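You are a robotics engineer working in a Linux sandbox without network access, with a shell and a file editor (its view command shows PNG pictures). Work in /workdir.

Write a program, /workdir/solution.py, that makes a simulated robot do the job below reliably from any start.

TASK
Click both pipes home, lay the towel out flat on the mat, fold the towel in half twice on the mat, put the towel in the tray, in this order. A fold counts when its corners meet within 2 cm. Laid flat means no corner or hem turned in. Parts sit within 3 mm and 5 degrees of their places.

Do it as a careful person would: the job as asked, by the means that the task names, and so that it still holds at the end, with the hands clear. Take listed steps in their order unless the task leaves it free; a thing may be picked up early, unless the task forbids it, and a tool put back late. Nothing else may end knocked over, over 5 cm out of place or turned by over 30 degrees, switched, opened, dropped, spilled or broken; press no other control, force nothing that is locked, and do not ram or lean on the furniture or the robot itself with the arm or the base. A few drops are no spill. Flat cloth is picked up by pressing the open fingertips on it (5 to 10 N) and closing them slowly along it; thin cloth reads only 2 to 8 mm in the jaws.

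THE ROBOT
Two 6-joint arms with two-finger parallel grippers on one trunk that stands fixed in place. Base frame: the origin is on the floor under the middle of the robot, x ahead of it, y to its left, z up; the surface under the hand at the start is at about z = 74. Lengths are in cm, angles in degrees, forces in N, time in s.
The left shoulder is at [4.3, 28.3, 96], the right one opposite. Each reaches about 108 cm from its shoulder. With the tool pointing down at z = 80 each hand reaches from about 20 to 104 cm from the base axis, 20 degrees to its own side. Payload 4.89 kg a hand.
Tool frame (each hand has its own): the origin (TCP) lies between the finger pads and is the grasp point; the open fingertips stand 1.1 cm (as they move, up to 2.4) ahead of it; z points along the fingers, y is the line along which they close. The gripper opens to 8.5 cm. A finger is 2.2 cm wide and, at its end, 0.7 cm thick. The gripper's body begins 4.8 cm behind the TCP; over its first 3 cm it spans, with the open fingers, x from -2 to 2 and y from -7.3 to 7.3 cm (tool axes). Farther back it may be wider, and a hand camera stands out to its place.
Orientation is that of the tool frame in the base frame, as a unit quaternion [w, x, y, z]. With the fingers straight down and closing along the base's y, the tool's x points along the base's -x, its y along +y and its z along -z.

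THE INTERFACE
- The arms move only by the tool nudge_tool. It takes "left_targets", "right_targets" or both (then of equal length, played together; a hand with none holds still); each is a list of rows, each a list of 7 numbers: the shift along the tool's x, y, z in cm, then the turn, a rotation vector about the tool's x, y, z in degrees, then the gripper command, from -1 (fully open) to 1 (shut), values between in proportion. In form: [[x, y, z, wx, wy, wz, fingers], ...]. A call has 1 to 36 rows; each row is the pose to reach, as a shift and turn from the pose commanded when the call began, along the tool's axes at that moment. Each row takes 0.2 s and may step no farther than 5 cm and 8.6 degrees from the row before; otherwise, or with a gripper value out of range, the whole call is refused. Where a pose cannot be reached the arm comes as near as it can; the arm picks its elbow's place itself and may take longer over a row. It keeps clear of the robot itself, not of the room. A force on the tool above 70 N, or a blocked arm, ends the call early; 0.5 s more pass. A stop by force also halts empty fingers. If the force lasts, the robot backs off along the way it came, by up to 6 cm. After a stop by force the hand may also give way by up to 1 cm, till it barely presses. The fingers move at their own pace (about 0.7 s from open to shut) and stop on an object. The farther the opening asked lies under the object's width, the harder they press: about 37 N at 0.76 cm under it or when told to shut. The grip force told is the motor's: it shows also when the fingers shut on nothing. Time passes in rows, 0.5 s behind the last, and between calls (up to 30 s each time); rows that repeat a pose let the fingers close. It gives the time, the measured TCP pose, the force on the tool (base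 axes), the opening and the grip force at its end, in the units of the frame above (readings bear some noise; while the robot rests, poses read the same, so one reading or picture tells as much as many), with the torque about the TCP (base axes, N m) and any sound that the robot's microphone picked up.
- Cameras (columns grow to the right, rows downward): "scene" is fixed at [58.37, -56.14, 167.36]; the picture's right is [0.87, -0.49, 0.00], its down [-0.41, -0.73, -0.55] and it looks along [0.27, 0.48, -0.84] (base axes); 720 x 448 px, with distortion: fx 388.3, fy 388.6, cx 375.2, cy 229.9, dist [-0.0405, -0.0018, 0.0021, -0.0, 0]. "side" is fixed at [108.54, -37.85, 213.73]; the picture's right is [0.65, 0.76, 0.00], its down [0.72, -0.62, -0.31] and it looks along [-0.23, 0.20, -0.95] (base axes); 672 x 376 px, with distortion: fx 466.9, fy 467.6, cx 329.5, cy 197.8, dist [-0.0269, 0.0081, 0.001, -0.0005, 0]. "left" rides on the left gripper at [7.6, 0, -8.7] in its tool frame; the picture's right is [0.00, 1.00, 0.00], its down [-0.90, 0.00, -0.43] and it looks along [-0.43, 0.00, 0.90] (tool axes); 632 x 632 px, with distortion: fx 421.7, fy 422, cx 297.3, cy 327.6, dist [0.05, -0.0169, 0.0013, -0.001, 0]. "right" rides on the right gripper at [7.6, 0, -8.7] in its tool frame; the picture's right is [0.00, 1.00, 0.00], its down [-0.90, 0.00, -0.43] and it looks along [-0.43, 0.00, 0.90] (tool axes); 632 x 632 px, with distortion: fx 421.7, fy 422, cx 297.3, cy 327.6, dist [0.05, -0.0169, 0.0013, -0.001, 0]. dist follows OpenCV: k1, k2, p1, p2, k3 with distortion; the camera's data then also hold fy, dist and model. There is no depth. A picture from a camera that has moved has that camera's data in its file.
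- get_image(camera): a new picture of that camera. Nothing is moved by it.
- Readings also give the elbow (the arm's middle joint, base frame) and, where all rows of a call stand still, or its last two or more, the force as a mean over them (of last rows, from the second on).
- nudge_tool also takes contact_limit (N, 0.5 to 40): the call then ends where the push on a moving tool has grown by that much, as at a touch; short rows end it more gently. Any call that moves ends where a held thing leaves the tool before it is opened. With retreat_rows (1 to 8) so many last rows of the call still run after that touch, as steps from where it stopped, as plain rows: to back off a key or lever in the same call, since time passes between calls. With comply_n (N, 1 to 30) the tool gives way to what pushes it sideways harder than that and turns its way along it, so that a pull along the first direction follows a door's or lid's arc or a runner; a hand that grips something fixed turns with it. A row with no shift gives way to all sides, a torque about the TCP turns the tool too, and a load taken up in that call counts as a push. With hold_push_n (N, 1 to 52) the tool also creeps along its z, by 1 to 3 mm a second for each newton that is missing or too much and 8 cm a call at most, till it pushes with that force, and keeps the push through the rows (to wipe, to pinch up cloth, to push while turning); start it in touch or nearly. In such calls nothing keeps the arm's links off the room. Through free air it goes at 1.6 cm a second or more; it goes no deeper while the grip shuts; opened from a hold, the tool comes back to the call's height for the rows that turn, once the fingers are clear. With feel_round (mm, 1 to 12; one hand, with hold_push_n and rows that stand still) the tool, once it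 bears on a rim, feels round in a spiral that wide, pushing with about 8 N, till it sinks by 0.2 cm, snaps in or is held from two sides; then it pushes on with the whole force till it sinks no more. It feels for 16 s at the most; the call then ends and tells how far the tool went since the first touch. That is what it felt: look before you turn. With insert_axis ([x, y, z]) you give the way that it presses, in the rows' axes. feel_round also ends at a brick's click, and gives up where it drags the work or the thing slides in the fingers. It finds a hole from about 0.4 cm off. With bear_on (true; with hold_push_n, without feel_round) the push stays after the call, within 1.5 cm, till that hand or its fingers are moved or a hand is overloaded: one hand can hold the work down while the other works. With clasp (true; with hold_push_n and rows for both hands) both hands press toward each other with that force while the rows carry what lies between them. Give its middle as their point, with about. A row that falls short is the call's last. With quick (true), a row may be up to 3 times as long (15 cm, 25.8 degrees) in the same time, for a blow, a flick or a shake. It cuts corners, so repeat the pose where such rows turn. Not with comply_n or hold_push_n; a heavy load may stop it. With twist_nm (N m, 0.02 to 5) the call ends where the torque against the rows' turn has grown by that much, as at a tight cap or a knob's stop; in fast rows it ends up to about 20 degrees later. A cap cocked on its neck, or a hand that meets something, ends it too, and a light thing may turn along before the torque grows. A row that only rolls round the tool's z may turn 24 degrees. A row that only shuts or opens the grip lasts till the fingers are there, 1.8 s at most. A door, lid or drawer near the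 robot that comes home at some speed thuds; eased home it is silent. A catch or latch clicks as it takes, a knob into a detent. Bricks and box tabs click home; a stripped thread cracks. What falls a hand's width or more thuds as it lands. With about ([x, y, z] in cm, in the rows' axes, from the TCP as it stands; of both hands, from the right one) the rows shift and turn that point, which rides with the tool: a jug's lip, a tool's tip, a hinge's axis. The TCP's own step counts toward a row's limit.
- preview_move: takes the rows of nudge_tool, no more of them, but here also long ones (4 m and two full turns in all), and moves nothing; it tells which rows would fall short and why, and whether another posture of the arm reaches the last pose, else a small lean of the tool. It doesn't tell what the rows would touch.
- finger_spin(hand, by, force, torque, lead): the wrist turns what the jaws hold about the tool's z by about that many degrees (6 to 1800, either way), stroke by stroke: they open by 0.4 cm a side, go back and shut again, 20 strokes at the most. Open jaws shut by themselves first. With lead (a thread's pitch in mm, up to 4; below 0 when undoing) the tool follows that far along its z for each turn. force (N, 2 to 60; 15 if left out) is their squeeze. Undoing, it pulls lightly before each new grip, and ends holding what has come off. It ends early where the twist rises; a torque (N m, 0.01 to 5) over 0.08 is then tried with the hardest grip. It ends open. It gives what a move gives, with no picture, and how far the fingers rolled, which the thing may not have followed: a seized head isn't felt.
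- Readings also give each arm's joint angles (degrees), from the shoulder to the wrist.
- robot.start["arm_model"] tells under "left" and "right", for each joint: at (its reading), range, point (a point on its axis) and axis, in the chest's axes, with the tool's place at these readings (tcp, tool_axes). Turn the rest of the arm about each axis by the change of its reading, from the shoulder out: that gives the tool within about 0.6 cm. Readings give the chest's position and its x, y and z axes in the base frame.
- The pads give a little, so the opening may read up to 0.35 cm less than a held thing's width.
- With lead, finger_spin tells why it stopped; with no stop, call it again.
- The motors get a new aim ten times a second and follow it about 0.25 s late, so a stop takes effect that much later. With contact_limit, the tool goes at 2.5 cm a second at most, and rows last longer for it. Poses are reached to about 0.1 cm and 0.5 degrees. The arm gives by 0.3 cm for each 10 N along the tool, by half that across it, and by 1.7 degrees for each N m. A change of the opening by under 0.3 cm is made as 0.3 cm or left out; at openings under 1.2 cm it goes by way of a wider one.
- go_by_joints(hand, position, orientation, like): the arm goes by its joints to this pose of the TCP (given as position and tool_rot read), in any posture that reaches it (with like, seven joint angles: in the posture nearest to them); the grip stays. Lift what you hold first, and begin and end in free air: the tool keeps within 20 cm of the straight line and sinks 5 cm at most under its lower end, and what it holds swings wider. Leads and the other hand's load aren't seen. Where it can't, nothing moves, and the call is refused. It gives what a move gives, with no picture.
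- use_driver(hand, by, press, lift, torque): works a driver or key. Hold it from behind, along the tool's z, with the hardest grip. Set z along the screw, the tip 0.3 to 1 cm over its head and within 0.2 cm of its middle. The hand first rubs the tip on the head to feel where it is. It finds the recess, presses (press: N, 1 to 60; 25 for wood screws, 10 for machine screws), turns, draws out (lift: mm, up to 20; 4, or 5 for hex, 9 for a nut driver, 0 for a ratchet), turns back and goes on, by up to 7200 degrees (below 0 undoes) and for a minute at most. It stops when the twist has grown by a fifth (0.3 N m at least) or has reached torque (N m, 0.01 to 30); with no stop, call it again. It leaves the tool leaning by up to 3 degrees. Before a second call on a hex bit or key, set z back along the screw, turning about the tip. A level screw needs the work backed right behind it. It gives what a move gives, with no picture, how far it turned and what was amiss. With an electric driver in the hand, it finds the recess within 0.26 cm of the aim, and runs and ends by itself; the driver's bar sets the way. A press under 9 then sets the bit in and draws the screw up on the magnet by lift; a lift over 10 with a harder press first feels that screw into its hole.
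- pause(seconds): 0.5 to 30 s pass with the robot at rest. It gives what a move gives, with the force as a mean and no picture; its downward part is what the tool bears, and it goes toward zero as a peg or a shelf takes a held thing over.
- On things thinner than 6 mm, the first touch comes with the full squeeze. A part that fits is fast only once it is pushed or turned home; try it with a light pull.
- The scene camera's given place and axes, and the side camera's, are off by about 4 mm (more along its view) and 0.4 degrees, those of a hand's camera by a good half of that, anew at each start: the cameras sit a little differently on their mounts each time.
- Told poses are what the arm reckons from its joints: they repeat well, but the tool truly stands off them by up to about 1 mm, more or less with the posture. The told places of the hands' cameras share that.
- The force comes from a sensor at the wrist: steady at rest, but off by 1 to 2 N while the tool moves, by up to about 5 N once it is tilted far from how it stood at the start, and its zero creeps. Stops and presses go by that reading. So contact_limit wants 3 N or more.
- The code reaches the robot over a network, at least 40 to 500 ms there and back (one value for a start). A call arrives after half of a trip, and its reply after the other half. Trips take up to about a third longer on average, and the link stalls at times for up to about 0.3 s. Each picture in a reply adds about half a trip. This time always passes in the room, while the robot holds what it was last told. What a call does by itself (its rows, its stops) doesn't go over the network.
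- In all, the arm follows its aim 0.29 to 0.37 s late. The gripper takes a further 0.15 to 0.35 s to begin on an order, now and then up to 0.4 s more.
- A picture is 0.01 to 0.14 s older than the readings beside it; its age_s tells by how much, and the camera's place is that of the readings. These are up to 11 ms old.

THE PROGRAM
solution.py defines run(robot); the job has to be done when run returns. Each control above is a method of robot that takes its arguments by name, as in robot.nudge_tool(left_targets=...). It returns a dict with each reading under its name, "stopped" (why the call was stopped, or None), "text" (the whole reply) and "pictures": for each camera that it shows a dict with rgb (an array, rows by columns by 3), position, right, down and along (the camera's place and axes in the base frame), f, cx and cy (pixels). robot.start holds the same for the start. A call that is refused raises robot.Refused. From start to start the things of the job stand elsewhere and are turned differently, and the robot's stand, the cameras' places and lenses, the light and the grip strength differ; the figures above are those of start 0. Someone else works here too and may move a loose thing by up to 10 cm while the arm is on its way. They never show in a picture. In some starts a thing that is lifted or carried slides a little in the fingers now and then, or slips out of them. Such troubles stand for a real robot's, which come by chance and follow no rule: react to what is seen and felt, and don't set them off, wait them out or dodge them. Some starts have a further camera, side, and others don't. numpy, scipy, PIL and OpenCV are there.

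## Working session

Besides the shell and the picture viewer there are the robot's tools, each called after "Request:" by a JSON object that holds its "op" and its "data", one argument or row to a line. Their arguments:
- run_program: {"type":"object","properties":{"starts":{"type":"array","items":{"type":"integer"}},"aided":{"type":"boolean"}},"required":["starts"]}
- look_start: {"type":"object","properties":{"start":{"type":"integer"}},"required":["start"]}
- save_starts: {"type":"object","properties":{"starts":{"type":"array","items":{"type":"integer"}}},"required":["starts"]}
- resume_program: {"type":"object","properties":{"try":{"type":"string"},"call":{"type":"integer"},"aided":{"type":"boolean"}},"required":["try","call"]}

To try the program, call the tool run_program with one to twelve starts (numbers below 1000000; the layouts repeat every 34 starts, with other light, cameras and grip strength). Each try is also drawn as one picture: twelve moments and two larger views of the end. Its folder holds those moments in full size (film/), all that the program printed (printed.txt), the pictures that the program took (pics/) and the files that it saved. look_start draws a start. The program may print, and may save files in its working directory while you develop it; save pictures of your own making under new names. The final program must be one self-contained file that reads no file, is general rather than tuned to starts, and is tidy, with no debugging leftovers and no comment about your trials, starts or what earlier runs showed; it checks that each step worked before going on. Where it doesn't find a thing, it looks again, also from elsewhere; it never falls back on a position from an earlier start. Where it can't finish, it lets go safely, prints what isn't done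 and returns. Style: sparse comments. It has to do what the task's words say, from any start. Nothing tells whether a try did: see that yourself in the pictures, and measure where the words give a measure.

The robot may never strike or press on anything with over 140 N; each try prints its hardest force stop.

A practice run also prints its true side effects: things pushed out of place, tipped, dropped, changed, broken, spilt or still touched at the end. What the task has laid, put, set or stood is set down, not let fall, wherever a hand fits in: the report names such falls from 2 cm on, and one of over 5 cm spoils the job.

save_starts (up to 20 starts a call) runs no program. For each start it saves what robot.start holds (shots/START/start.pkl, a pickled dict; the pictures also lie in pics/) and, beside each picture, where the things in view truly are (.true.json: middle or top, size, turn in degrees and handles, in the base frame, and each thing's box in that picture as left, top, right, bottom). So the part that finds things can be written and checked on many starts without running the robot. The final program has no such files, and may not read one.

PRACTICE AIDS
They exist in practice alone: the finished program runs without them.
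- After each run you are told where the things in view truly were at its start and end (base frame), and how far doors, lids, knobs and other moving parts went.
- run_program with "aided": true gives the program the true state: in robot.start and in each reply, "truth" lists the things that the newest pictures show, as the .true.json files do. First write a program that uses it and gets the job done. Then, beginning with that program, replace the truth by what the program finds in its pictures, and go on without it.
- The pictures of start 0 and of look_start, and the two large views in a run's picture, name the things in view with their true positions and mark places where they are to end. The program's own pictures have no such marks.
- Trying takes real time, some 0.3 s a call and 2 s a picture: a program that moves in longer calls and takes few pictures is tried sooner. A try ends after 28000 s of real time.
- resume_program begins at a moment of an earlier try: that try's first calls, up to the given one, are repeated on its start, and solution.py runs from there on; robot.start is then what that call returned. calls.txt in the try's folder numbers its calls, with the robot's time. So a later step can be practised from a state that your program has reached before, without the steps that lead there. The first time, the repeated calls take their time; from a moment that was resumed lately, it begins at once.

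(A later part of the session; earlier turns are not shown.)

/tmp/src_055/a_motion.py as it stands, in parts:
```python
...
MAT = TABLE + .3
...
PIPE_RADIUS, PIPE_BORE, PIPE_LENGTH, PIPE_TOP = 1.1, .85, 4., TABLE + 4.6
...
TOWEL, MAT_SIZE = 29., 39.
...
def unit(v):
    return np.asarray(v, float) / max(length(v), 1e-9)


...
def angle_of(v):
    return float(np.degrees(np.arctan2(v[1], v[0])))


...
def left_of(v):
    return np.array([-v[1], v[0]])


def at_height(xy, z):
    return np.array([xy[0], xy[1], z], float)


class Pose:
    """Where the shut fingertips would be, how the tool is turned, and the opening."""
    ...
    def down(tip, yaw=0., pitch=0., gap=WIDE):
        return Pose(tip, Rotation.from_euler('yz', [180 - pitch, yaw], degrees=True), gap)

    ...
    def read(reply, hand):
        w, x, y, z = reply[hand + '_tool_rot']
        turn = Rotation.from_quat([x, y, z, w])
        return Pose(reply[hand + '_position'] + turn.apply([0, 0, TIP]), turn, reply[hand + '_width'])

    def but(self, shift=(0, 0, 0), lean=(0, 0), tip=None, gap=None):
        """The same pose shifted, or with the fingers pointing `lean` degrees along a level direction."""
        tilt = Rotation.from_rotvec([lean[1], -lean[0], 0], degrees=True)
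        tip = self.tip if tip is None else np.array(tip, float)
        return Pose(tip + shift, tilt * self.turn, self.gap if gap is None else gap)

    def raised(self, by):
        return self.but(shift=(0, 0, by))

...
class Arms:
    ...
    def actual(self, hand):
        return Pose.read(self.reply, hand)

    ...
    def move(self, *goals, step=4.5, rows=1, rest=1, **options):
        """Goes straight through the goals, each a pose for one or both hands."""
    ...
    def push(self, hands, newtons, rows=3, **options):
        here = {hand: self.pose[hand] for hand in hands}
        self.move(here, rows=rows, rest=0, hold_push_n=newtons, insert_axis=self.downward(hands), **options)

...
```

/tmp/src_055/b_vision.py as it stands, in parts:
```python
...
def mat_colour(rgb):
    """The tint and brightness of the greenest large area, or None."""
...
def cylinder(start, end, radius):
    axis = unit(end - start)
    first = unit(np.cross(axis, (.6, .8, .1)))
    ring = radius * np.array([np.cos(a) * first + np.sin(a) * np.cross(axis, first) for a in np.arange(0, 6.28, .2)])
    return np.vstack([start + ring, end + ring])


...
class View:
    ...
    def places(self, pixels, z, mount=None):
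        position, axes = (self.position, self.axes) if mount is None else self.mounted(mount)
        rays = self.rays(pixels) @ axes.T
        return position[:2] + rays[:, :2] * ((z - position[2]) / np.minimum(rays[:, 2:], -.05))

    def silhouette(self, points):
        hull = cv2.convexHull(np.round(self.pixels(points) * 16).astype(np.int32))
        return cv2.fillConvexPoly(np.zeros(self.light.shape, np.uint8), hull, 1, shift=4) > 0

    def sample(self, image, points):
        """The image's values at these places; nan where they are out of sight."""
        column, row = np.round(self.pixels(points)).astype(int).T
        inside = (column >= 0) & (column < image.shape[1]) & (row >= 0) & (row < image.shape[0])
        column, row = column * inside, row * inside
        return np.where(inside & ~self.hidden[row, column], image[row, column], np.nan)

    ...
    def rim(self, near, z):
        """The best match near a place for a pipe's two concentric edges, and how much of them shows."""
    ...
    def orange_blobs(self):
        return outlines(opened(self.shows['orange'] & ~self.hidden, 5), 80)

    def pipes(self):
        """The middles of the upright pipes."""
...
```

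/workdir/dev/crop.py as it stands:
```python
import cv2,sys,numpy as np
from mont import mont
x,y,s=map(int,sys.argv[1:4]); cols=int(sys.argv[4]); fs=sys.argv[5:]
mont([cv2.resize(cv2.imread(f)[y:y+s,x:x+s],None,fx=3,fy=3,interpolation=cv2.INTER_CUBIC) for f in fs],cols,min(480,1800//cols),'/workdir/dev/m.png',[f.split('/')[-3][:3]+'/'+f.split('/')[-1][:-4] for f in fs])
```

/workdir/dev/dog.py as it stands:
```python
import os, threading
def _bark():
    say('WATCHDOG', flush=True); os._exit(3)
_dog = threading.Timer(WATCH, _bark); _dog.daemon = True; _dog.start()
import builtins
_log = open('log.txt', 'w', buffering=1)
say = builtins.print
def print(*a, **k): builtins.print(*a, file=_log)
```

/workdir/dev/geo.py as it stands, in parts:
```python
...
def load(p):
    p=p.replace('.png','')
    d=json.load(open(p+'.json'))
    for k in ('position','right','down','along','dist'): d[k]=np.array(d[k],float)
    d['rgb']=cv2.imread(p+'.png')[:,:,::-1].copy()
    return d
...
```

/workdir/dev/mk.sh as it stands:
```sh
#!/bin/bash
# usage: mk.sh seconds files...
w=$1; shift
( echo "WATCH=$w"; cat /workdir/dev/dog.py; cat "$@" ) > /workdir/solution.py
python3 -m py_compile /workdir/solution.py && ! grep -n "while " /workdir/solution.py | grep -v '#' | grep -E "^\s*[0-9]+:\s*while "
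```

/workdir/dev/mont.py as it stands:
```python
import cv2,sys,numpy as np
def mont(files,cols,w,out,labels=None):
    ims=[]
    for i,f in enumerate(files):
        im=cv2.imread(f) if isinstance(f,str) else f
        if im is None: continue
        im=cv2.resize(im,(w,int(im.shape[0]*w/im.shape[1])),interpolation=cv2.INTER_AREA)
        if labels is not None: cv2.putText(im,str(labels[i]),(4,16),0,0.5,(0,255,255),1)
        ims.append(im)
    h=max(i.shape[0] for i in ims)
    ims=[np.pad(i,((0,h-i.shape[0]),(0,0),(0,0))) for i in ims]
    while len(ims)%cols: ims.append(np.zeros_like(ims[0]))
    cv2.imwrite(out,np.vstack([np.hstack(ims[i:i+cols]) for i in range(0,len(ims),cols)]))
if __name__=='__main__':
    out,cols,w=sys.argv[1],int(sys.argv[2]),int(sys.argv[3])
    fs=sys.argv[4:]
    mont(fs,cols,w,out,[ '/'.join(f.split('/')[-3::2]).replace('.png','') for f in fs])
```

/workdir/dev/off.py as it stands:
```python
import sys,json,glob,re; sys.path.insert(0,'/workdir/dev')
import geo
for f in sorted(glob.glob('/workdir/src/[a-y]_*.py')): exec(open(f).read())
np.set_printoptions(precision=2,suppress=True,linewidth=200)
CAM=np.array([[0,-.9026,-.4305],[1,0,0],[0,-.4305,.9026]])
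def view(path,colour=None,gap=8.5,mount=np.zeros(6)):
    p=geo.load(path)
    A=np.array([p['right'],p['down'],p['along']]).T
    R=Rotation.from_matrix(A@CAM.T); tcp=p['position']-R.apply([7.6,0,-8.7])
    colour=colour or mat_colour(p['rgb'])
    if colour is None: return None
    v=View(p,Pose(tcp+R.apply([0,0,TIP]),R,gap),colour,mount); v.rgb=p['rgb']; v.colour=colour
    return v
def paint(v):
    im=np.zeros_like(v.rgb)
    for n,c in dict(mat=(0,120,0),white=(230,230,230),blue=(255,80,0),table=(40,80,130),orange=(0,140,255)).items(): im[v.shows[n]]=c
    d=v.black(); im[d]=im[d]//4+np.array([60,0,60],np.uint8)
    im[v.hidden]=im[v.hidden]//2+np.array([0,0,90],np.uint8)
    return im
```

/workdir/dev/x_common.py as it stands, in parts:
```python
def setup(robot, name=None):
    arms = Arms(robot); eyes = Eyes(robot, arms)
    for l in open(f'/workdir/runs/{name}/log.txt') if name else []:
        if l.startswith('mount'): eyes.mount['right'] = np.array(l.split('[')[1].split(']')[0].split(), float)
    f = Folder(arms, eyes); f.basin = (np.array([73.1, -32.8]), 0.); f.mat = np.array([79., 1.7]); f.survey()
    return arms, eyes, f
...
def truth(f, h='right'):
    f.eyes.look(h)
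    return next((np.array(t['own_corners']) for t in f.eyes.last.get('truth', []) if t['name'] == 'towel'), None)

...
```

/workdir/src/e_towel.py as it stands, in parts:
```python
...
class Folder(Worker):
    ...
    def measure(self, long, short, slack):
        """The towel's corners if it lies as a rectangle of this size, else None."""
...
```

```bash
cd /workdir; grep -v -e blob -e measure runs/069_start122/log.txt | sed -e 's/, .top.*//' | cut -c1-200; ls runs/069_start122/pics/*.png; cd dev; python3 crop.py 190 330 220 4 $(ls ../runs/069_start122/pics/*right.png | tail -8)
```

```text
      TRUTH 162.0 overflow pipe ([95.2, -25.3, 76.6], 0, -160.0) ; overflow pipe ([97.6, -31.9, 76.6], 0, -160.0) ; towel ([[92.3, -7.8, 75.4], [63.2, -7.9, 75.0], [62.9, -7.7, 74.6], [92.2, -7.5, 75.
      TRUTH 171.0 towel ([[92.3, -7.8, 75.4], [63.4, -7.8, 75.2], [63.0, -7.7, 74.9], [92.2, -7.5, 75.1]]
pressed t 171.0 | l [63.19, 4.67, 74.82] F[-0.8, 6.6, 13.0] w3.08 | r [63.29, -5.73, 74.39] F[-4.8, 4.0, 20.0] w3.04  
      TRUTH 172.7 towel ([[92.3, -7.8, 75.4], [63.3, -7.9, 75.2], [62.9, -7.8, 74.8], [92.2, -7.5, 75.1]]
g2.65 t 172.7 | l [63.18, 4.63, 74.83] F[-7.1, 4.4, 12.4] w2.76 | r [63.35, -5.77, 74.41] F[-6.8, 1.5, 15.0] w2.76  
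      TRUTH 175.1 towel ([[92.3, -7.8, 75.4], [63.4, -7.9, 75.2], [63.0, -7.8, 74.9], [92.2, -7.5, 75.1]]
g2.30 t 175.1 | l [63.53, 4.64, 74.86] F[-7.0, 3.5, 11.3] w2.36 | r [63.65, -5.83, 74.43] F[-6.4, 0.9, 14.8] w2.44  
      TRUTH 176.8 towel ([[92.3, -7.8, 75.4], [63.4, -7.9, 75.3], [63.2, -7.7, 75.2], [92.2, -7.5, 75.1]]
g1.95 t 176.8 | l [63.68, 4.62, 74.85] F[-8.6, 2.2, 13.7] w2.08 | r [63.85, -5.78, 74.45] F[-5.8, -2.2, 14.9] w2.0  
      TRUTH 178.5 towel ([[92.3, -7.8, 75.4], [63.7, -7.7, 75.6], [63.7, -7.5, 75.3], [92.2, -7.5, 75.1]]
g1.60 t 178.5 | l [63.9, 4.69, 74.87] F[-8.5, 2.3, 13.5] w1.56 | r [64.09, -5.72, 74.46] F[-4.2, -1.4, 16.5] w1.56  
      TRUTH 180.9 towel ([[92.3, -7.8, 75.4], [64.4, -7.6, 76.1], [64.3, -7.3, 75.5], [92.2, -7.5, 75.1]]
g0.00 t 180.9 | l [64.64, 4.65, 74.86] F[-4.2, 1.6, 12.3] w0.76 | r [64.57, -5.65, 74.52] F[-2.6, -0.9, 16.2] w0.8  
      TRUTH 183.2 towel ([[92.3, -7.8, 75.4], [67.0, -7.7, 78.7], [66.9, -7.3, 78.2], [92.2, -7.5, 75.1]]
lifted t 183.2 | l [67.22, 4.68, 77.66] F[0.0, 1.6, -1.7] w0.24 | r [67.04, -5.63, 77.23] F[0.0, 0.7, -0.9] w0.28  
runs/069_start122/pics/103_right.png
runs/069_start122/pics/104_right.png
runs/069_start122/pics/110_right.png
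runs/069_start122/pics/112_right.png
runs/069_start122/pics/114_right.png
runs/069_start122/pics/116_right.png
runs/069_start122/pics/118_right.png
runs/069_start122/pics/121_right.png
runs/069_start122/pics/123_right.png
```

View /workdir/dev/m.png

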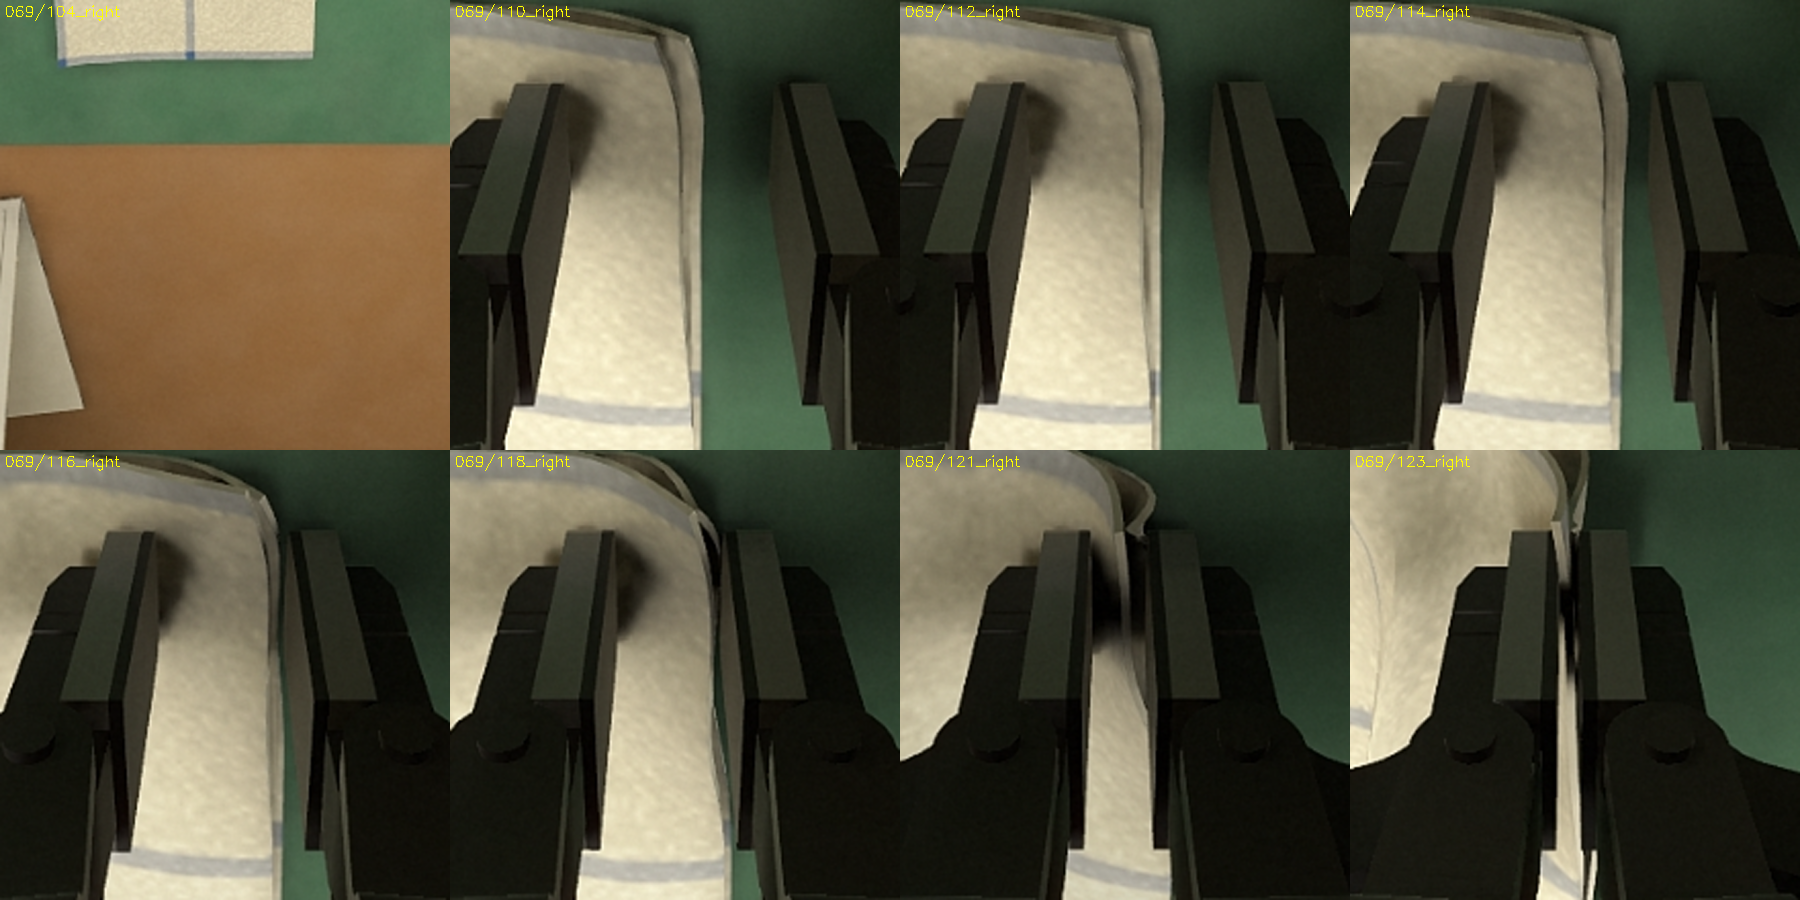

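```bash
cd /workdir; cat > dev/x3.py <<'EOF'
def run(robot):
    arms, eyes, f = setup(robot)
    quad = f.measure(TOWEL, TOWEL / 2, 1.3); C0 = truth(f); h = 'right'
    way = unit(quad[2] - quad[1]); first = angle_of(quad[0] - quad[1]) - 90
    print('# rest', C0[1], C0[2], quad[1].round(2))
    for inset, depth, lean in [(2.2, 1.5, 3), (2.2, 1.9, 3), (2.2, 2.3, 3), (2.2, 2.7, 3), (2.2, 3.1, 3), (2.2, 2.3, 1), (2.2, 2.3, 5), (1.3, 1.9, 3), (1.3, 2.3, 3), (1.3, 2.7, 3), (3.1, 2.3, 3)]:
        gap = depth + .7
        P = Pose.down(at_height(quad[1] + inset * left_of(way) + (depth - gap / 2) * way, MAT + .1), first + 90, 0, gap).but(lean=lean * way)
        arms.move({h: P.raised(3)}, rest=2)
        arms.move({h: P.raised(-1)}, step=.5, rest=0, contact_limit=4)
        out = []
        for n in (10, 25):
            arms.push([h], n, rows=4, bear_on=True); C = truth(f)
            out.append(f'n{n} z{arms.actual(h).tip[2]:.2f} top {C[1]} bot {C[2]}')
        arms.move({h: P.raised(3)}, rest=0)
        print('#', inset, depth, lean, *out)
EOF
dev/mk.sh 900 src/[a-y]_*.py dev/hook.py dev/x_common.py dev/x_c2.py dev/x3.py
```

```text
(no output)
```

Request:
{"op": "resume_program", "data": {
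  "try": "068_start122",
  "call": 77,
  "aided": true
}}

```text
start 122: the program ran to its end; ended at 259 s after 80 calls; force stops 0; side effects: none; picture: runs/070_start122/film.png
truly, at the start (base frame, cm): overflow pipe middle [95.2, -25.3, 76.6], turned -160.0 degrees; overflow pipe middle [97.6, -31.9, 76.6], turned -160.0 degrees; towel middle [77.6, 34.7, 75.7], its own corners [[74.4, 43.0, 74.1], [81.9, 38.4, 74.1], [79.9, 20.9, 74.5], [66.4, 36.3, 74.2]], 32% lying open; mat top [79.0, 1.7, 74.3], turned -90.0 degrees; wet tray top [73.1, -32.8, 74.4], turned -90.0 degrees; tray middle [76.0, -32.8, 75.4], turned -90.0 degrees; pipe holder middle [96.4, -28.6, 74.8], turned -70.0 degrees
truly, at the end (base frame, cm): overflow pipe middle [95.2, -25.3, 76.6], turned -160.0 degrees; overflow pipe middle [97.6, -31.9, 76.6], turned -160.0 degrees; towel middle [77.5, -0.8, 74.5], its own corners [[92.3, -7.8, 75.4], [63.2, -7.8, 75.0], [62.8, -7.7, 74.5], [92.2, -7.5, 75.1]], 53% lying open; mat top [79.0, 1.7, 74.3], turned -90.0 degrees; wet tray top [73.1, -32.8, 74.4], turned -90.0 degrees; tray middle [76.0, -32.8, 75.4], turned -90.0 degrees; pipe holder middle [96.4, -28.6, 74.8], turned -70.0 degrees
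```

```bash
cd /workdir; grep '^#' runs/070_start122/log.txt
```

```text
# rest [63.2 -7.9 75. ] [62.9 -7.7 74.6] [62.51 -7.83]
# 2.2 1.5 3 n10 z74.46 top [63.3 -7.8 74.9] bot [62.9 -7.7 74.4] n25 z74.38 top [63.3 -7.8 74.9] bot [62.9 -7.7 74.4]
# 2.2 1.9 3 n10 z74.41 top [63.3 -7.8 75. ] bot [62.9 -7.7 74.5] n25 z74.39 top [63.3 -7.8 75. ] bot [62.9 -7.7 74.5]
# 2.2 2.3 3 n10 z74.38 top [63.3 -7.8 75. ] bot [62.9 -7.7 74.5] n25 z74.36 top [63.3 -7.8 75. ] bot [62.9 -7.7 74.5]
# 2.2 2.7 3 n10 z74.33 top [63.3 -7.8 74.9] bot [62.9 -7.7 74.5] n25 z74.32 top [63.3 -7.8 74.9] bot [62.9 -7.7 74.5]
# 2.2 3.1 3 n10 z74.30 top [63.3 -7.8 75.1] bot [62.9 -7.7 74.6] n25 z74.25 top [63.4 -7.8 75.1] bot [62.9 -7.7 74.6]
# 2.2 2.3 1 n10 z74.43 top [63.3 -7.8 75.1] bot [62.9 -7.7 74.5] n25 z74.34 top [63.3 -7.8 75.1] bot [62.9 -7.7 74.5]
# 2.2 2.3 5 n10 z74.45 top [63.2 -7.9 74.9] bot [62.8 -7.7 74.5] n25 z74.43 top [63.2 -7.8 74.9] bot [62.9 -7.7 74.5]
# 1.3 1.9 3 n10 z74.41 top [63.2 -7.8 74.8] bot [62.9 -7.7 74.5] n25 z74.40 top [63.2 -7.8 74.8] bot [62.9 -7.7 74.5]
# 1.3 2.3 3 n10 z74.41 top [63.2 -7.8 75. ] bot [62.8 -7.7 74.5] n25 z74.38 top [63.2 -7.8 75. ] bot [62.8 -7.7 74.5]
# 1.3 2.7 3 n10 z74.37 top [63.3 -7.8 75.1] bot [62.9 -7.7 74.5] n25 z74.32 top [63.3 -7.8 75.1] bot [62.9 -7.7 74.5]
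# 3.1 2.3 3 n10 z74.38 top [63.4 -7.8 75.5] bot [62.9 -7.7 74.5] n25 z74.39 top [63.4 -7.8 75.5] bot [62.9 -7.7 74.5]
```

```bash
cd /workdir; cat > dev/cycpics.py <<'EOF'
import sys,glob,re
def cycpics(run):
    out=[]
    for d in sorted(glob.glob(f'/workdir/runs/{run}_start*')):
        calls=[l.split() for l in open(d+'/calls.txt') if l[0].isdigit()]
        img=[(int(c[0]),float(c[1])) for c in calls if 'get_image' in ' '.join(c)]
        T=[]
        for l in open(d+'/log.txt'):
            m=re.search(r'TRUTH ([\d.]+)',l)
            if m: T.append(float(m.group(1)))
            if l.startswith('# CYC'):
                res=l.split()[3]; t=T[-2] if 'end' in l else T[-1]
                c=min((c for c in img if c[1]>=t-.01),key=lambda c:c[1])
                out.append((d,c[0],l.split()[2],res))
    return out
if __name__=='__main__':
    for o in cycpics(sys.argv[1]): print(*o)
EOF
head -5 runs/068_start122/calls.txt; ls runs/068_start122/pics | head -8; python3 dev/cycpics.py 068 | awk '{print $1,$2,$3,$4}' | sed 's/.*runs.//' | tr '\n' ';'
```

```text
1 1.7 s nudge_tool
2 3.7 s nudge_tool
3 6.9 s nudge_tool
4 7.0 s get_image
5 9.8 s nudge_tool
000_left.json
000_left.png
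000_right.json
000_right.png
000_scene.json
000_scene.png
000_side.json
000_side.png
068_start112 87 D LOST;068_start112 102 E OK;068_start112 120 F OK;068_start113 78 C OK;068_start114 79 B OK;068_start114 97 C OK;068_start115 79 D OK;068_start115 97 E MISS;068_start116 79 A OK;068_start116 97 B OK;068_start116 115 C OK;068_start116 133 D OK;068_start116 151 E OK;068_start116 169 F OK;068_start117 79 E OK;068_start117 97 F OK;068_start118 79 A OK;068_start118 97 B OK;068_start118 115 C OK;068_start119 88 E OK;068_start119 106 F OK;068_start119 124 A OK;068_start119 142 B OK;068_start119 160 C OK;068_start120 78 B OK;068_start120 96 C OK;068_start121 78 F OK;068_start122 88 F OK;068_start122 106 A MISS;068_start122 121 B OK;068_start122 139 C OK;068_start122 157 D MISS;068_start122 172 E OK;068_start123 87 C OK;068_start123 105 D MISS;068_start123 120 E OK;
```

```bash
cd /workdir; python3 dev/mont.py dev/m.png 4 400 runs/068_start115/pics/097_right.png runs/068_start122/pics/106_right.png runs/068_start122/pics/157_right.png runs/068_start123/pics/105_right.png runs/068_start114/pics/079_right.png runs/068_start120/pics/078_right.png runs/068_start122/pics/088_right.png runs/068_start116/pics/097_right.png runs/068_start114/pics/081_right.png runs/068_start120/pics/080_right.png runs/068_start122/pics/090_right.png runs/068_start116/pics/099_right.png
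```

```text
[ WARN:0@0.010] global loadsave.cpp:275 findDecoder imread_('runs/068_start115/pics/097_right.png'): can't open/read file: check file path/integrity
[ WARN:0@0.011] global loadsave.cpp:275 findDecoder imread_('runs/068_start122/pics/106_right.png'): can't open/read file: check file path/integrity
[ WARN:0@0.011] global loadsave.cpp:275 findDecoder imread_('runs/068_start122/pics/157_right.png'): can't open/read file: check file path/integrity
[ WARN:0@0.011] global loadsave.cpp:275 findDecoder imread_('runs/068_start123/pics/105_right.png'): can't open/read file: check file path/integrity
[ WARN:0@0.011] global loadsave.cpp:275 findDecoder imread_('runs/068_start114/pics/079_right.png'): can't open/read file: check file path/integrity
[ WARN:0@0.011] global loadsave.cpp:275 findDecoder imread_('runs/068_start120/pics/078_right.png'): can't open/read file: check file path/integrity
[ WARN:0@0.011] global loadsave.cpp:275 findDecoder imread_('runs/068_start122/pics/088_right.png'): can't open/read file: check file path/integrity
[ WARN:0@0.011] global loadsave.cpp:275 findDecoder imread_('runs/068_start116/pics/097_right.png'): can't open/read file: check file path/integrity
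[ WARN:0@0.011] global loadsave.cpp:275 findDecoder imread_('runs/068_start114/pics/081_right.png'): can't open/read file: check file path/integrity
[ WARN:0@0.011] global loadsave.cpp:275 findDecoder imread_('runs/068_start120/pics/080_right.png'): can't open/read file: check file path/integrity
[ WARN:0@0.011] global loadsave.cpp:275 findDecoder imread_('runs/068_start122/pics/090_right.png'): can't open/read file: check file path/integrity
[ WARN:0@0.011] global loadsave.cpp:275 findDecoder imread_('runs/068_start116/pics/099_right.png'): can't open/read file: check file path/integrity
Traceback (most recent call last):
  File "/workdir/dev/mont.py", line 17, in <module>
    mont(fs,cols,w,out,[ '/'.join(f.split('/')[-3::2]).replace('.png','') for f in fs])
    ~~~~^^^^^^^^^^^^^^^^^^^^^^^^^^^^^^^^^^^^^^^^^^^^^^^^^^^^^^^^^^^^^^^^^^^^^^^^^^^^^^^
  File "/workdir/dev/mont.py", line 10, in mont
    h=max(i.shape[0] for i in ims)
ValueError: max() iterable argument is empty
```

View /workdir/dev/m.png

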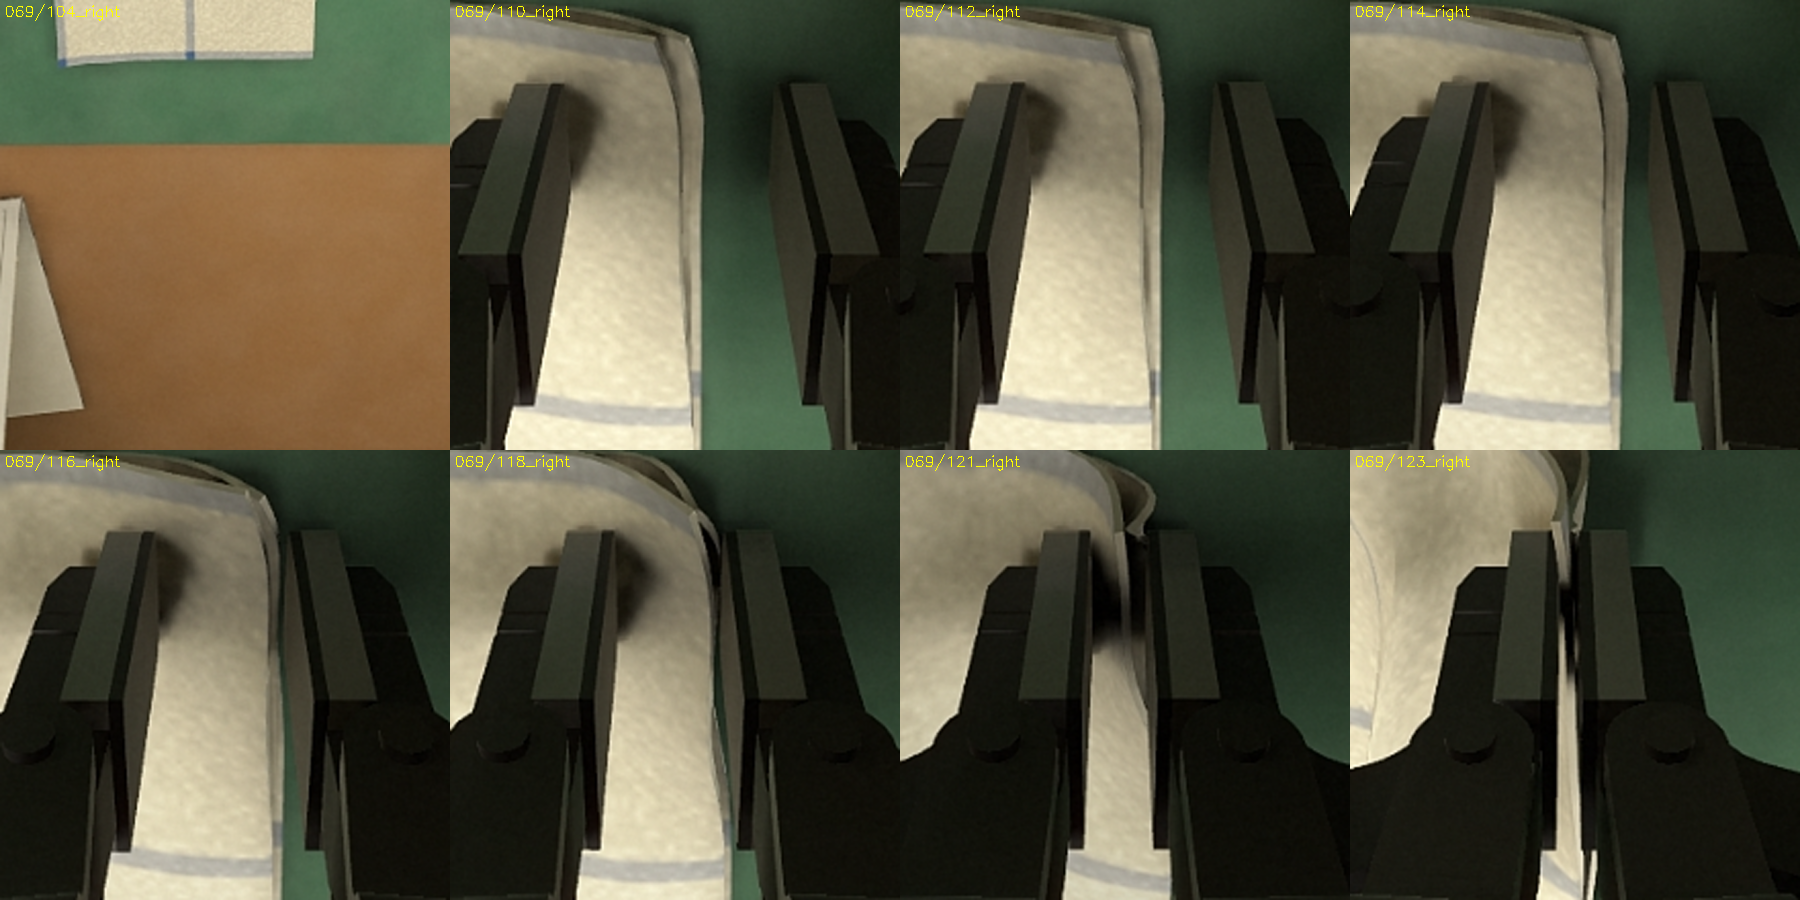

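```bash
cd /workdir; cat > dev/cycpics.py <<'EOF'
import sys,glob,re,json
def cycpics(run):
    out=[]
    for d in sorted(glob.glob(f'/workdir/runs/{run}_start*')):
        res=[(l.split()[2],l.split()[3]) for l in open(d+'/log.txt') if l.startswith('# CYC')]
        ps=[]
        for f in sorted(glob.glob(d+'/pics/*_right.json')):
            p=json.load(open(f)) if 'true' not in f else None
            if p and 67<p['position'][0]<76 and -17<p['position'][1]<-9 and 87<p['position'][2]<95.5: ps.append(f[:-4]+'png')
        if len(ps)==len(res): out+=[(p,*r) for p,r in zip(ps,res)]
    return out
if __name__=='__main__':
    for o in cycpics(sys.argv[1]): print(*o)
EOF
python3 dev/cycpics.py 068 > /tmp/cp.txt; wc -l /tmp/cp.txt; python3 dev/mont.py dev/m.png 4 400 $(grep MISS /tmp/cp.txt | cut -d' ' -f1) $(grep "B OK" /tmp/cp.txt | cut -d' ' -f1 | head -4)
```

```text
33 /tmp/cp.txt
```

View /workdir/dev/m.png

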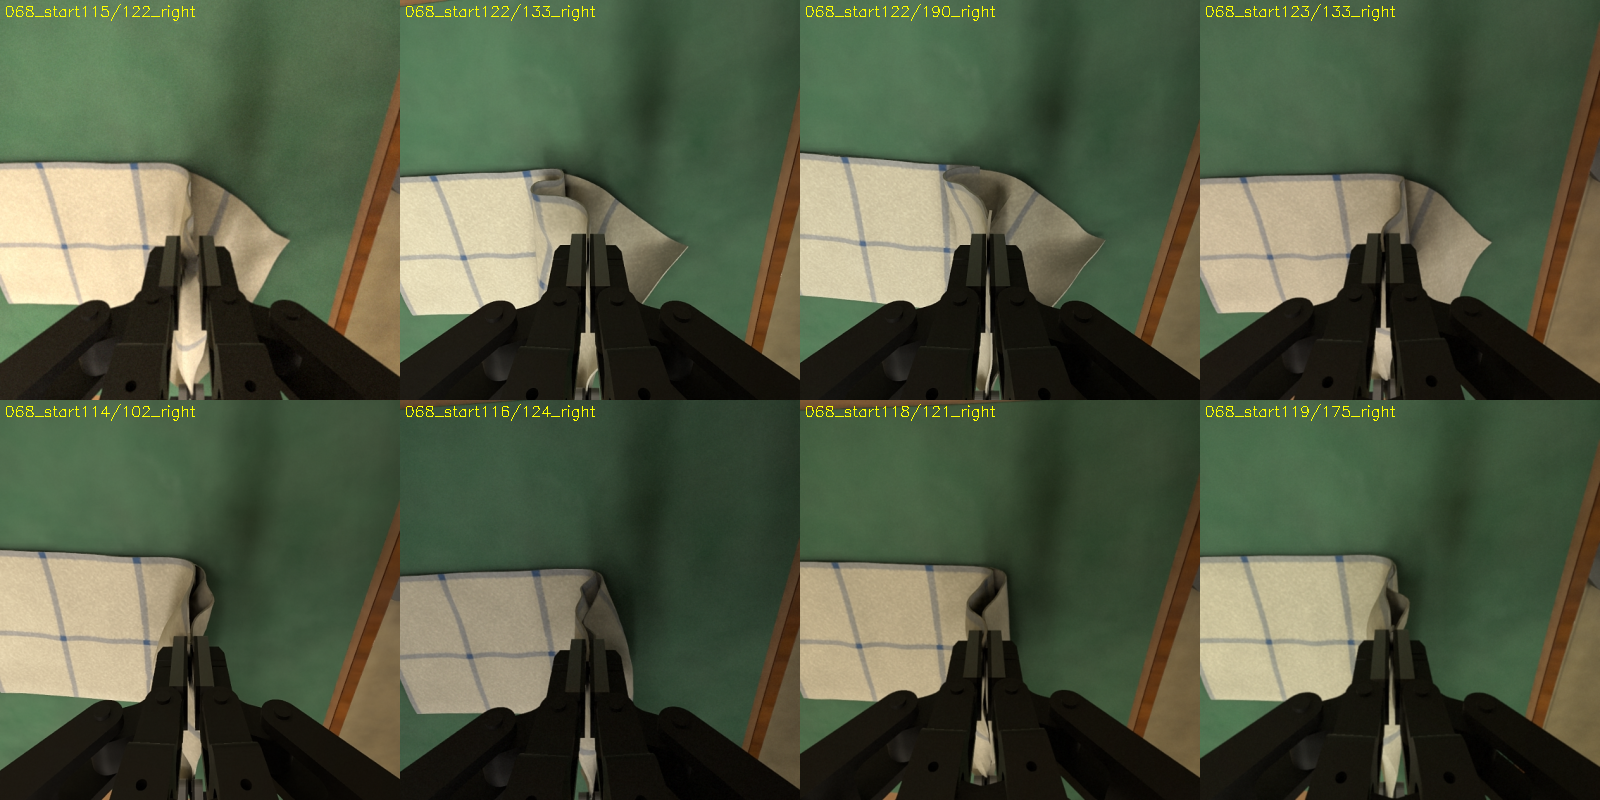

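```bash
cd /workdir; cat > /tmp/lb.py <<'EOF'
exec(open('/workdir/dev/off.py').read())
import builtins
rows=[l.split() for l in open('/tmp/cp.txt')]
for p,name,res in rows:
    d=p.rsplit('/',1)[0]
    col=None
    for f in sorted(glob.glob(d+'/*_right.png')):
        col=mat_colour(geo.load(f)['rgb'])
        if col and '000' not in f: break
    v=view(p,col,0.2); t=v.hand.tip
    pl=[at_height(t[:2]+(-9.4+a,-2.2+c),MAT+.1) for a in np.arange(-1,4.6,.5) for c in np.arange(2,12,.5)]
    s=v.sample(v.shows['white']|v.shows['blue'],pl)
    print(res,int(np.nansum(s)),int(np.isfinite(s).sum()),end='; ')
EOF
python3 /tmp/lb.py; echo; grep -n -E "survey|pipe|socket|mount" runs/056_start134/log.txt | head -30; ls runs/056_start134/pics/*right.png | tr '\n' ' ' | sed 's/runs.056_start134.pics.//g'
```

```text
OK 0 194; OK 0 198; OK 0 216; OK 0 200; MISS 34 210; OK 0 201; OK 0 216; OK 0 217; OK 0 225; OK 0 217; OK 0 228; OK 0 200; OK 0 218; OK 0 208; OK 0 214; OK 0 225; OK 0 201; OK 0 206; OK 0 197; OK 0 212; OK 0 216; OK 0 196; OK 0 212; OK 0 207; OK 0 205; MISS 21 225; OK 0 226; OK 0 227; MISS 59 212; OK 0 217; OK 0 202; MISS 34 217; OK 0 220; 
1:survey [[87.12, -28.25], [87.11, -38.27]] [[96.26, -30.94], [94.43, -37.68]] []
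2:mount [ 0.12  0.07  0.03  0.07 -0.02 -0.03]
3: pipe [ 96.26 -30.94] [ 96.17 -30.56]
6: socket [ 87.12 -28.25] [ 87.08 -27.93]
11:survey [[87.15, -38.16]] [[94.43, -37.57]] [[87.32, -28.16]]
12: pipe [ 94.43 -37.57] None
13:survey [[87.18, -38.13]] [[94.42, -37.59]] [[87.32, -28.14]]
14: pipe [ 94.42 -37.59] None
15:survey [[87.16, -38.17]] [[94.41, -37.58]] [[87.28, -28.15]]
16: pipe [ 94.41 -37.58] None
17:survey [[87.19, -38.16]] [[94.4, -37.57]] [[87.34, -28.18]]
18: pipe [ 94.4  -37.57] None
19:survey [[87.17, -38.16]] [[94.47, -37.57]] [[87.31, -28.13]]
20: pipe [ 94.47 -37.57] None
21:survey [[87.18, -38.16]] [[94.41, -37.57]] [[87.32, -28.16]]
22: pipe [ 94.41 -37.57] None
23:survey [[87.2, -38.18]] [[94.46, -37.6]] [[87.33, -28.14]]
24: pipe [ 94.46 -37.6 ] None
25:survey [[87.17, -38.16]] [[94.4, -37.61]] [[87.33, -28.15]]
000_right.png 003_right.png 006_right.png 008_right.png 011_right.png 013_right.png 016_right.png 023_right.png 027_right.png 036_right.png 038_right.png 041_right.png 044_right.png 047_right.png 049_right.png 053_right.png 055_right.png 058_right.png 061_right.png 064_right.png 066_right.png 070_right.png 073_right.png 075_right.png 079_right.png 081_right.png 084_right.png 087_right.png 090_right.png 092_right.png 096_right.png 098_right.png 
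```

```bash
cd /workdir; cat > /tmp/p134.py <<'EOF'
exec(open('/workdir/dev/off.py').read())
from mont import mont
d='/workdir/runs/056_start134/pics/'
col=mat_colour(geo.load(d+'003_right.png')['rgb']) or mat_colour(geo.load(d+'000_right.png')['rgb']); print(col)
ims=[]
for n,g in (('016',4.4),('038',8.5),('041',4.4)):
    v=view(d+n+'_right.png',col,g)
    print(n,v.hand.tip,v.pipes())
    for o in v.orange_blobs():
        m,match=v.rim(v.places(o.mean(0),PIPE_TOP-.3)[0],PIPE_TOP)
        body = v.silhouette(cylinder(at_height(m, PIPE_TOP - 2), at_height(m, PIPE_TOP), PIPE_RADIUS))
        print('  ',len(o),o.mean(0),m,round(match,2),v.shows['orange'][body].mean(),v.hidden[body].mean())
    ims+=[np.clip(v.rgb[...,::-1]*2.,0,255).astype(np.uint8),paint(v)]
mont(ims,6,300,'/workdir/dev/m.png',['']*6)
mont(ims[4:],2,632,'/workdir/dev/m.png',['']*6)
EOF
python3 /tmp/p134.py
```

```text
(array([-0.32, -0.34], dtype=float32), 92.65046691894531)
016 [ 96.39 -31.03  81.64] [array([ 96.12, -30.68]), array([ 94.37, -37.45])]
   214 [304.67 324.34] [ 96.12 -30.68] 0.96 0.8062797869358004 0.0
   485 [161.71 306.72] [ 94.37 -37.45] 0.94 0.9117385504668741 0.0
   119 [161.86 231.56] [ 93.98 -37.23] 0.58 0.8503296703296703 0.0
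   89 [ 17.11 158.52] [ 88.7  -38.61] 0.31 0.0 0.0
038 [ 75.97 -42.12 103.84] [array([ 94.42, -37.68]), array([ 87.09, -28.38])]
   36 [455.67 536.78] [113.6  -22.67] 0.37 0.14906832298136646 0.0
   86 [337.06 394.62] [ 94.42 -37.68] 0.83 0.906934306569343 0.0
   93 [433.52 333.91] [ 87.09 -28.38] 0.88 0.5837173579109063 0.0
   1355 [147.85 324.02] [ 87.07 -57.83] 0.21 0.26307922272047835 0.0
041 [ 94.57 -37.68  81.64] []
   48 [453.23 355.4 ] [ 93.93 -32.32] 0.56 0.14477073673364246 0.0
   93 [416.69 329.4 ] [ 93.93 -32.31] 0.56 0.1440329218106996 0.0
   822 [213.31 332.09] [ 93.18 -39.07] 0.34 0.5951394642363987 0.0
   70 [294.5 272.3] [ 92.52 -37.82] 0.52 0.4824106899372784 0.0
   108 [614.09 146.07] [ 87.08 -29.73] 0.67 0.2588169172404103 0.0
   39 [626.18 124.44] [ 87.17 -29.57] 0.6 0.2693929173693086 0.0
   59 [ 46.53 122.9 ] [ 85.22 -44.25] 0.27 0.06669912366114898 0.0
   160 [567.76 120.47] [ 87.08 -29.73] 0.66 0.25850435760472307 0.0
   85 [621.81 104.79] [ 87.08 -29.72] 0.66 0.2590928240415672 0.0
   371 [ 89.74 129.35] [ 88.57 -42.28] 0.32 0.004067402672864613 0.0
```

View /workdir/dev/m.png

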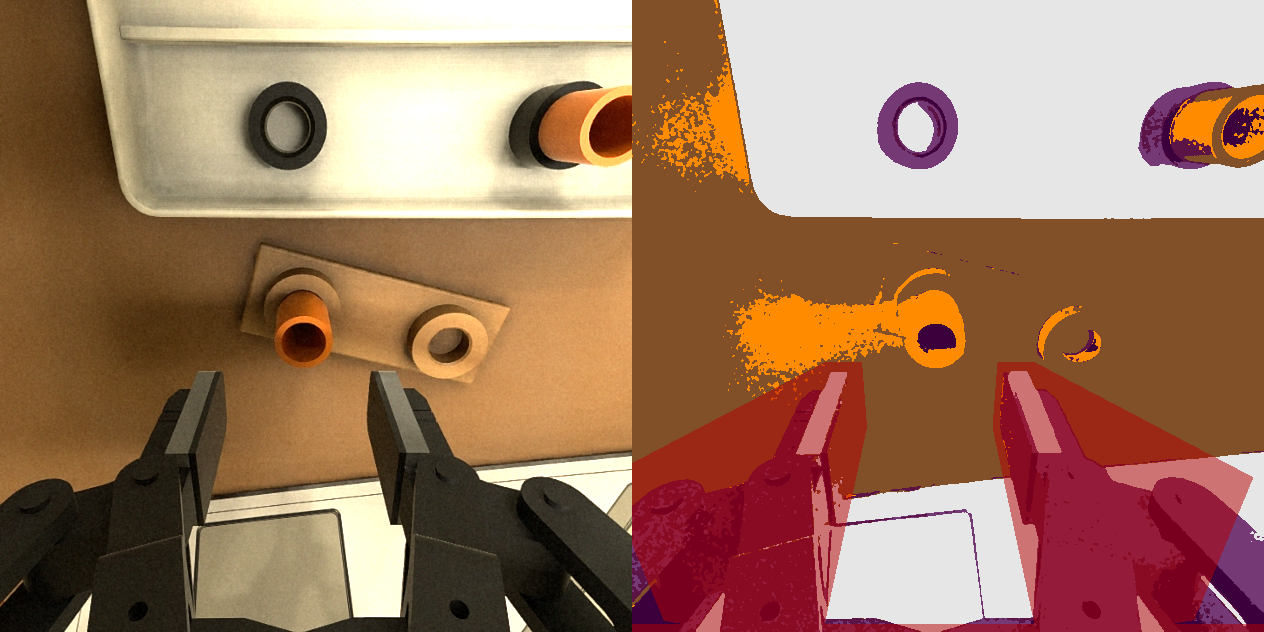

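```bash
cd /workdir; grep -n -E "blob|corner|lay out|measure" runs/056_start139/log.txt | head -24 | cut -c1-150; cat > /tmp/p139.py <<'EOF'
exec(open('/workdir/dev/off.py').read())
from mont import mont
d='/workdir/runs/056_start139/pics/'
fs=sorted(glob.glob(d+'*_right.png'))
col=next(c for c in (mat_colour(geo.load(f)['rgb']) for f in fs[1:]) if c); print(col,[f[-13:-10] for f in fs])
ims=[]
for f in [fs[1],fs[7],fs[-2],fs[-1]]:
    v=view(f,col,8.5); ims+=[v.rgb[...,::-1].copy(),paint(v)]
mont(ims,4,400,'/workdir/dev/m.png',['']*8)
EOF
python3 /tmp/p139.py
```

```text
5:   NOT ARRIVED 32.0 stopped in row 6 (right hand): the held thing left the tool; the commanded pose is now the measured one {'right': [0.0, 0.0, -0.
6:lifted t 32.0 | r [97.38, -27.01, 82.31] F[-0.7, -0.6, 0.0] w0.0  stopped in row 6 (right hand): the held thing left the tool; the commanded pose is
26:   blob [136.1   0.6] 329 0.013 1.0 False
27:   blob [122.5 -23.9] 404 0.0 1.0 False
28:   blob [75.4 28.8] 147 0.052 1.0 False
29:   blob [132.   29.2] 251 0.001 1.0 False
30:   blob [89.9 65.5] 48 0.0 0.0 False
31:   blob [75.7 32.6] 272 0.115 0.99 True
32:measure [[65.6, 45.1], [68.1, 23.9], [77.7, 20.3], [86.0, 41.6]] sides [21.4 10.3 22.8 20.7] diag 27.7 25.1 strays [8.4 1.8] area 272
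39:# lay out 0 pairs 2 area 272
40:   blob [102.1 108.6] 2927 0.048 0.27 False
41:   blob [75.9 35.1] 308 0.002 0.97 False
42: corner right [79.5 20.7] None
43:   blob [121.9   0.6] 941 0.072 0.99 False
44:   blob [79.1 31.4] 319 0.041 1.0 False
45:   blob [57.1 11.7] 18 0.0 1.0 False
46:   blob [133.9  31.8] 294 0.041 1.0 False
47:   blob [89.9 66.7] 94 0.0 0.0 False
48:   blob [75.5 32.5] 271 0.119 0.99 True
49:measure [[65.8, 42.9], [68.3, 23.8], [78.2, 20.2], [85.2, 43.0]] sides [19.3 10.6 23.9 19.4] diag 25.9 25.6 strays [6.3 1.5] area 271
55:# lay out 1 pairs 1 area 271
56:   blob [100.2 109.2] 2817 0.065 0.25 False
57:   blob [75.9 35.1] 307 0.012 0.97 False
58: corner right [79.6 20.7] None
(array([-0.28, -0.25], dtype=float32), 250.00027465820312) ['000', '004', '006', '009', '011', '014', '016', '019', '028', '031', '037', '039', '048', '051', '057', '059', '068', '077', '080', '086', '089', '095', '098']
```

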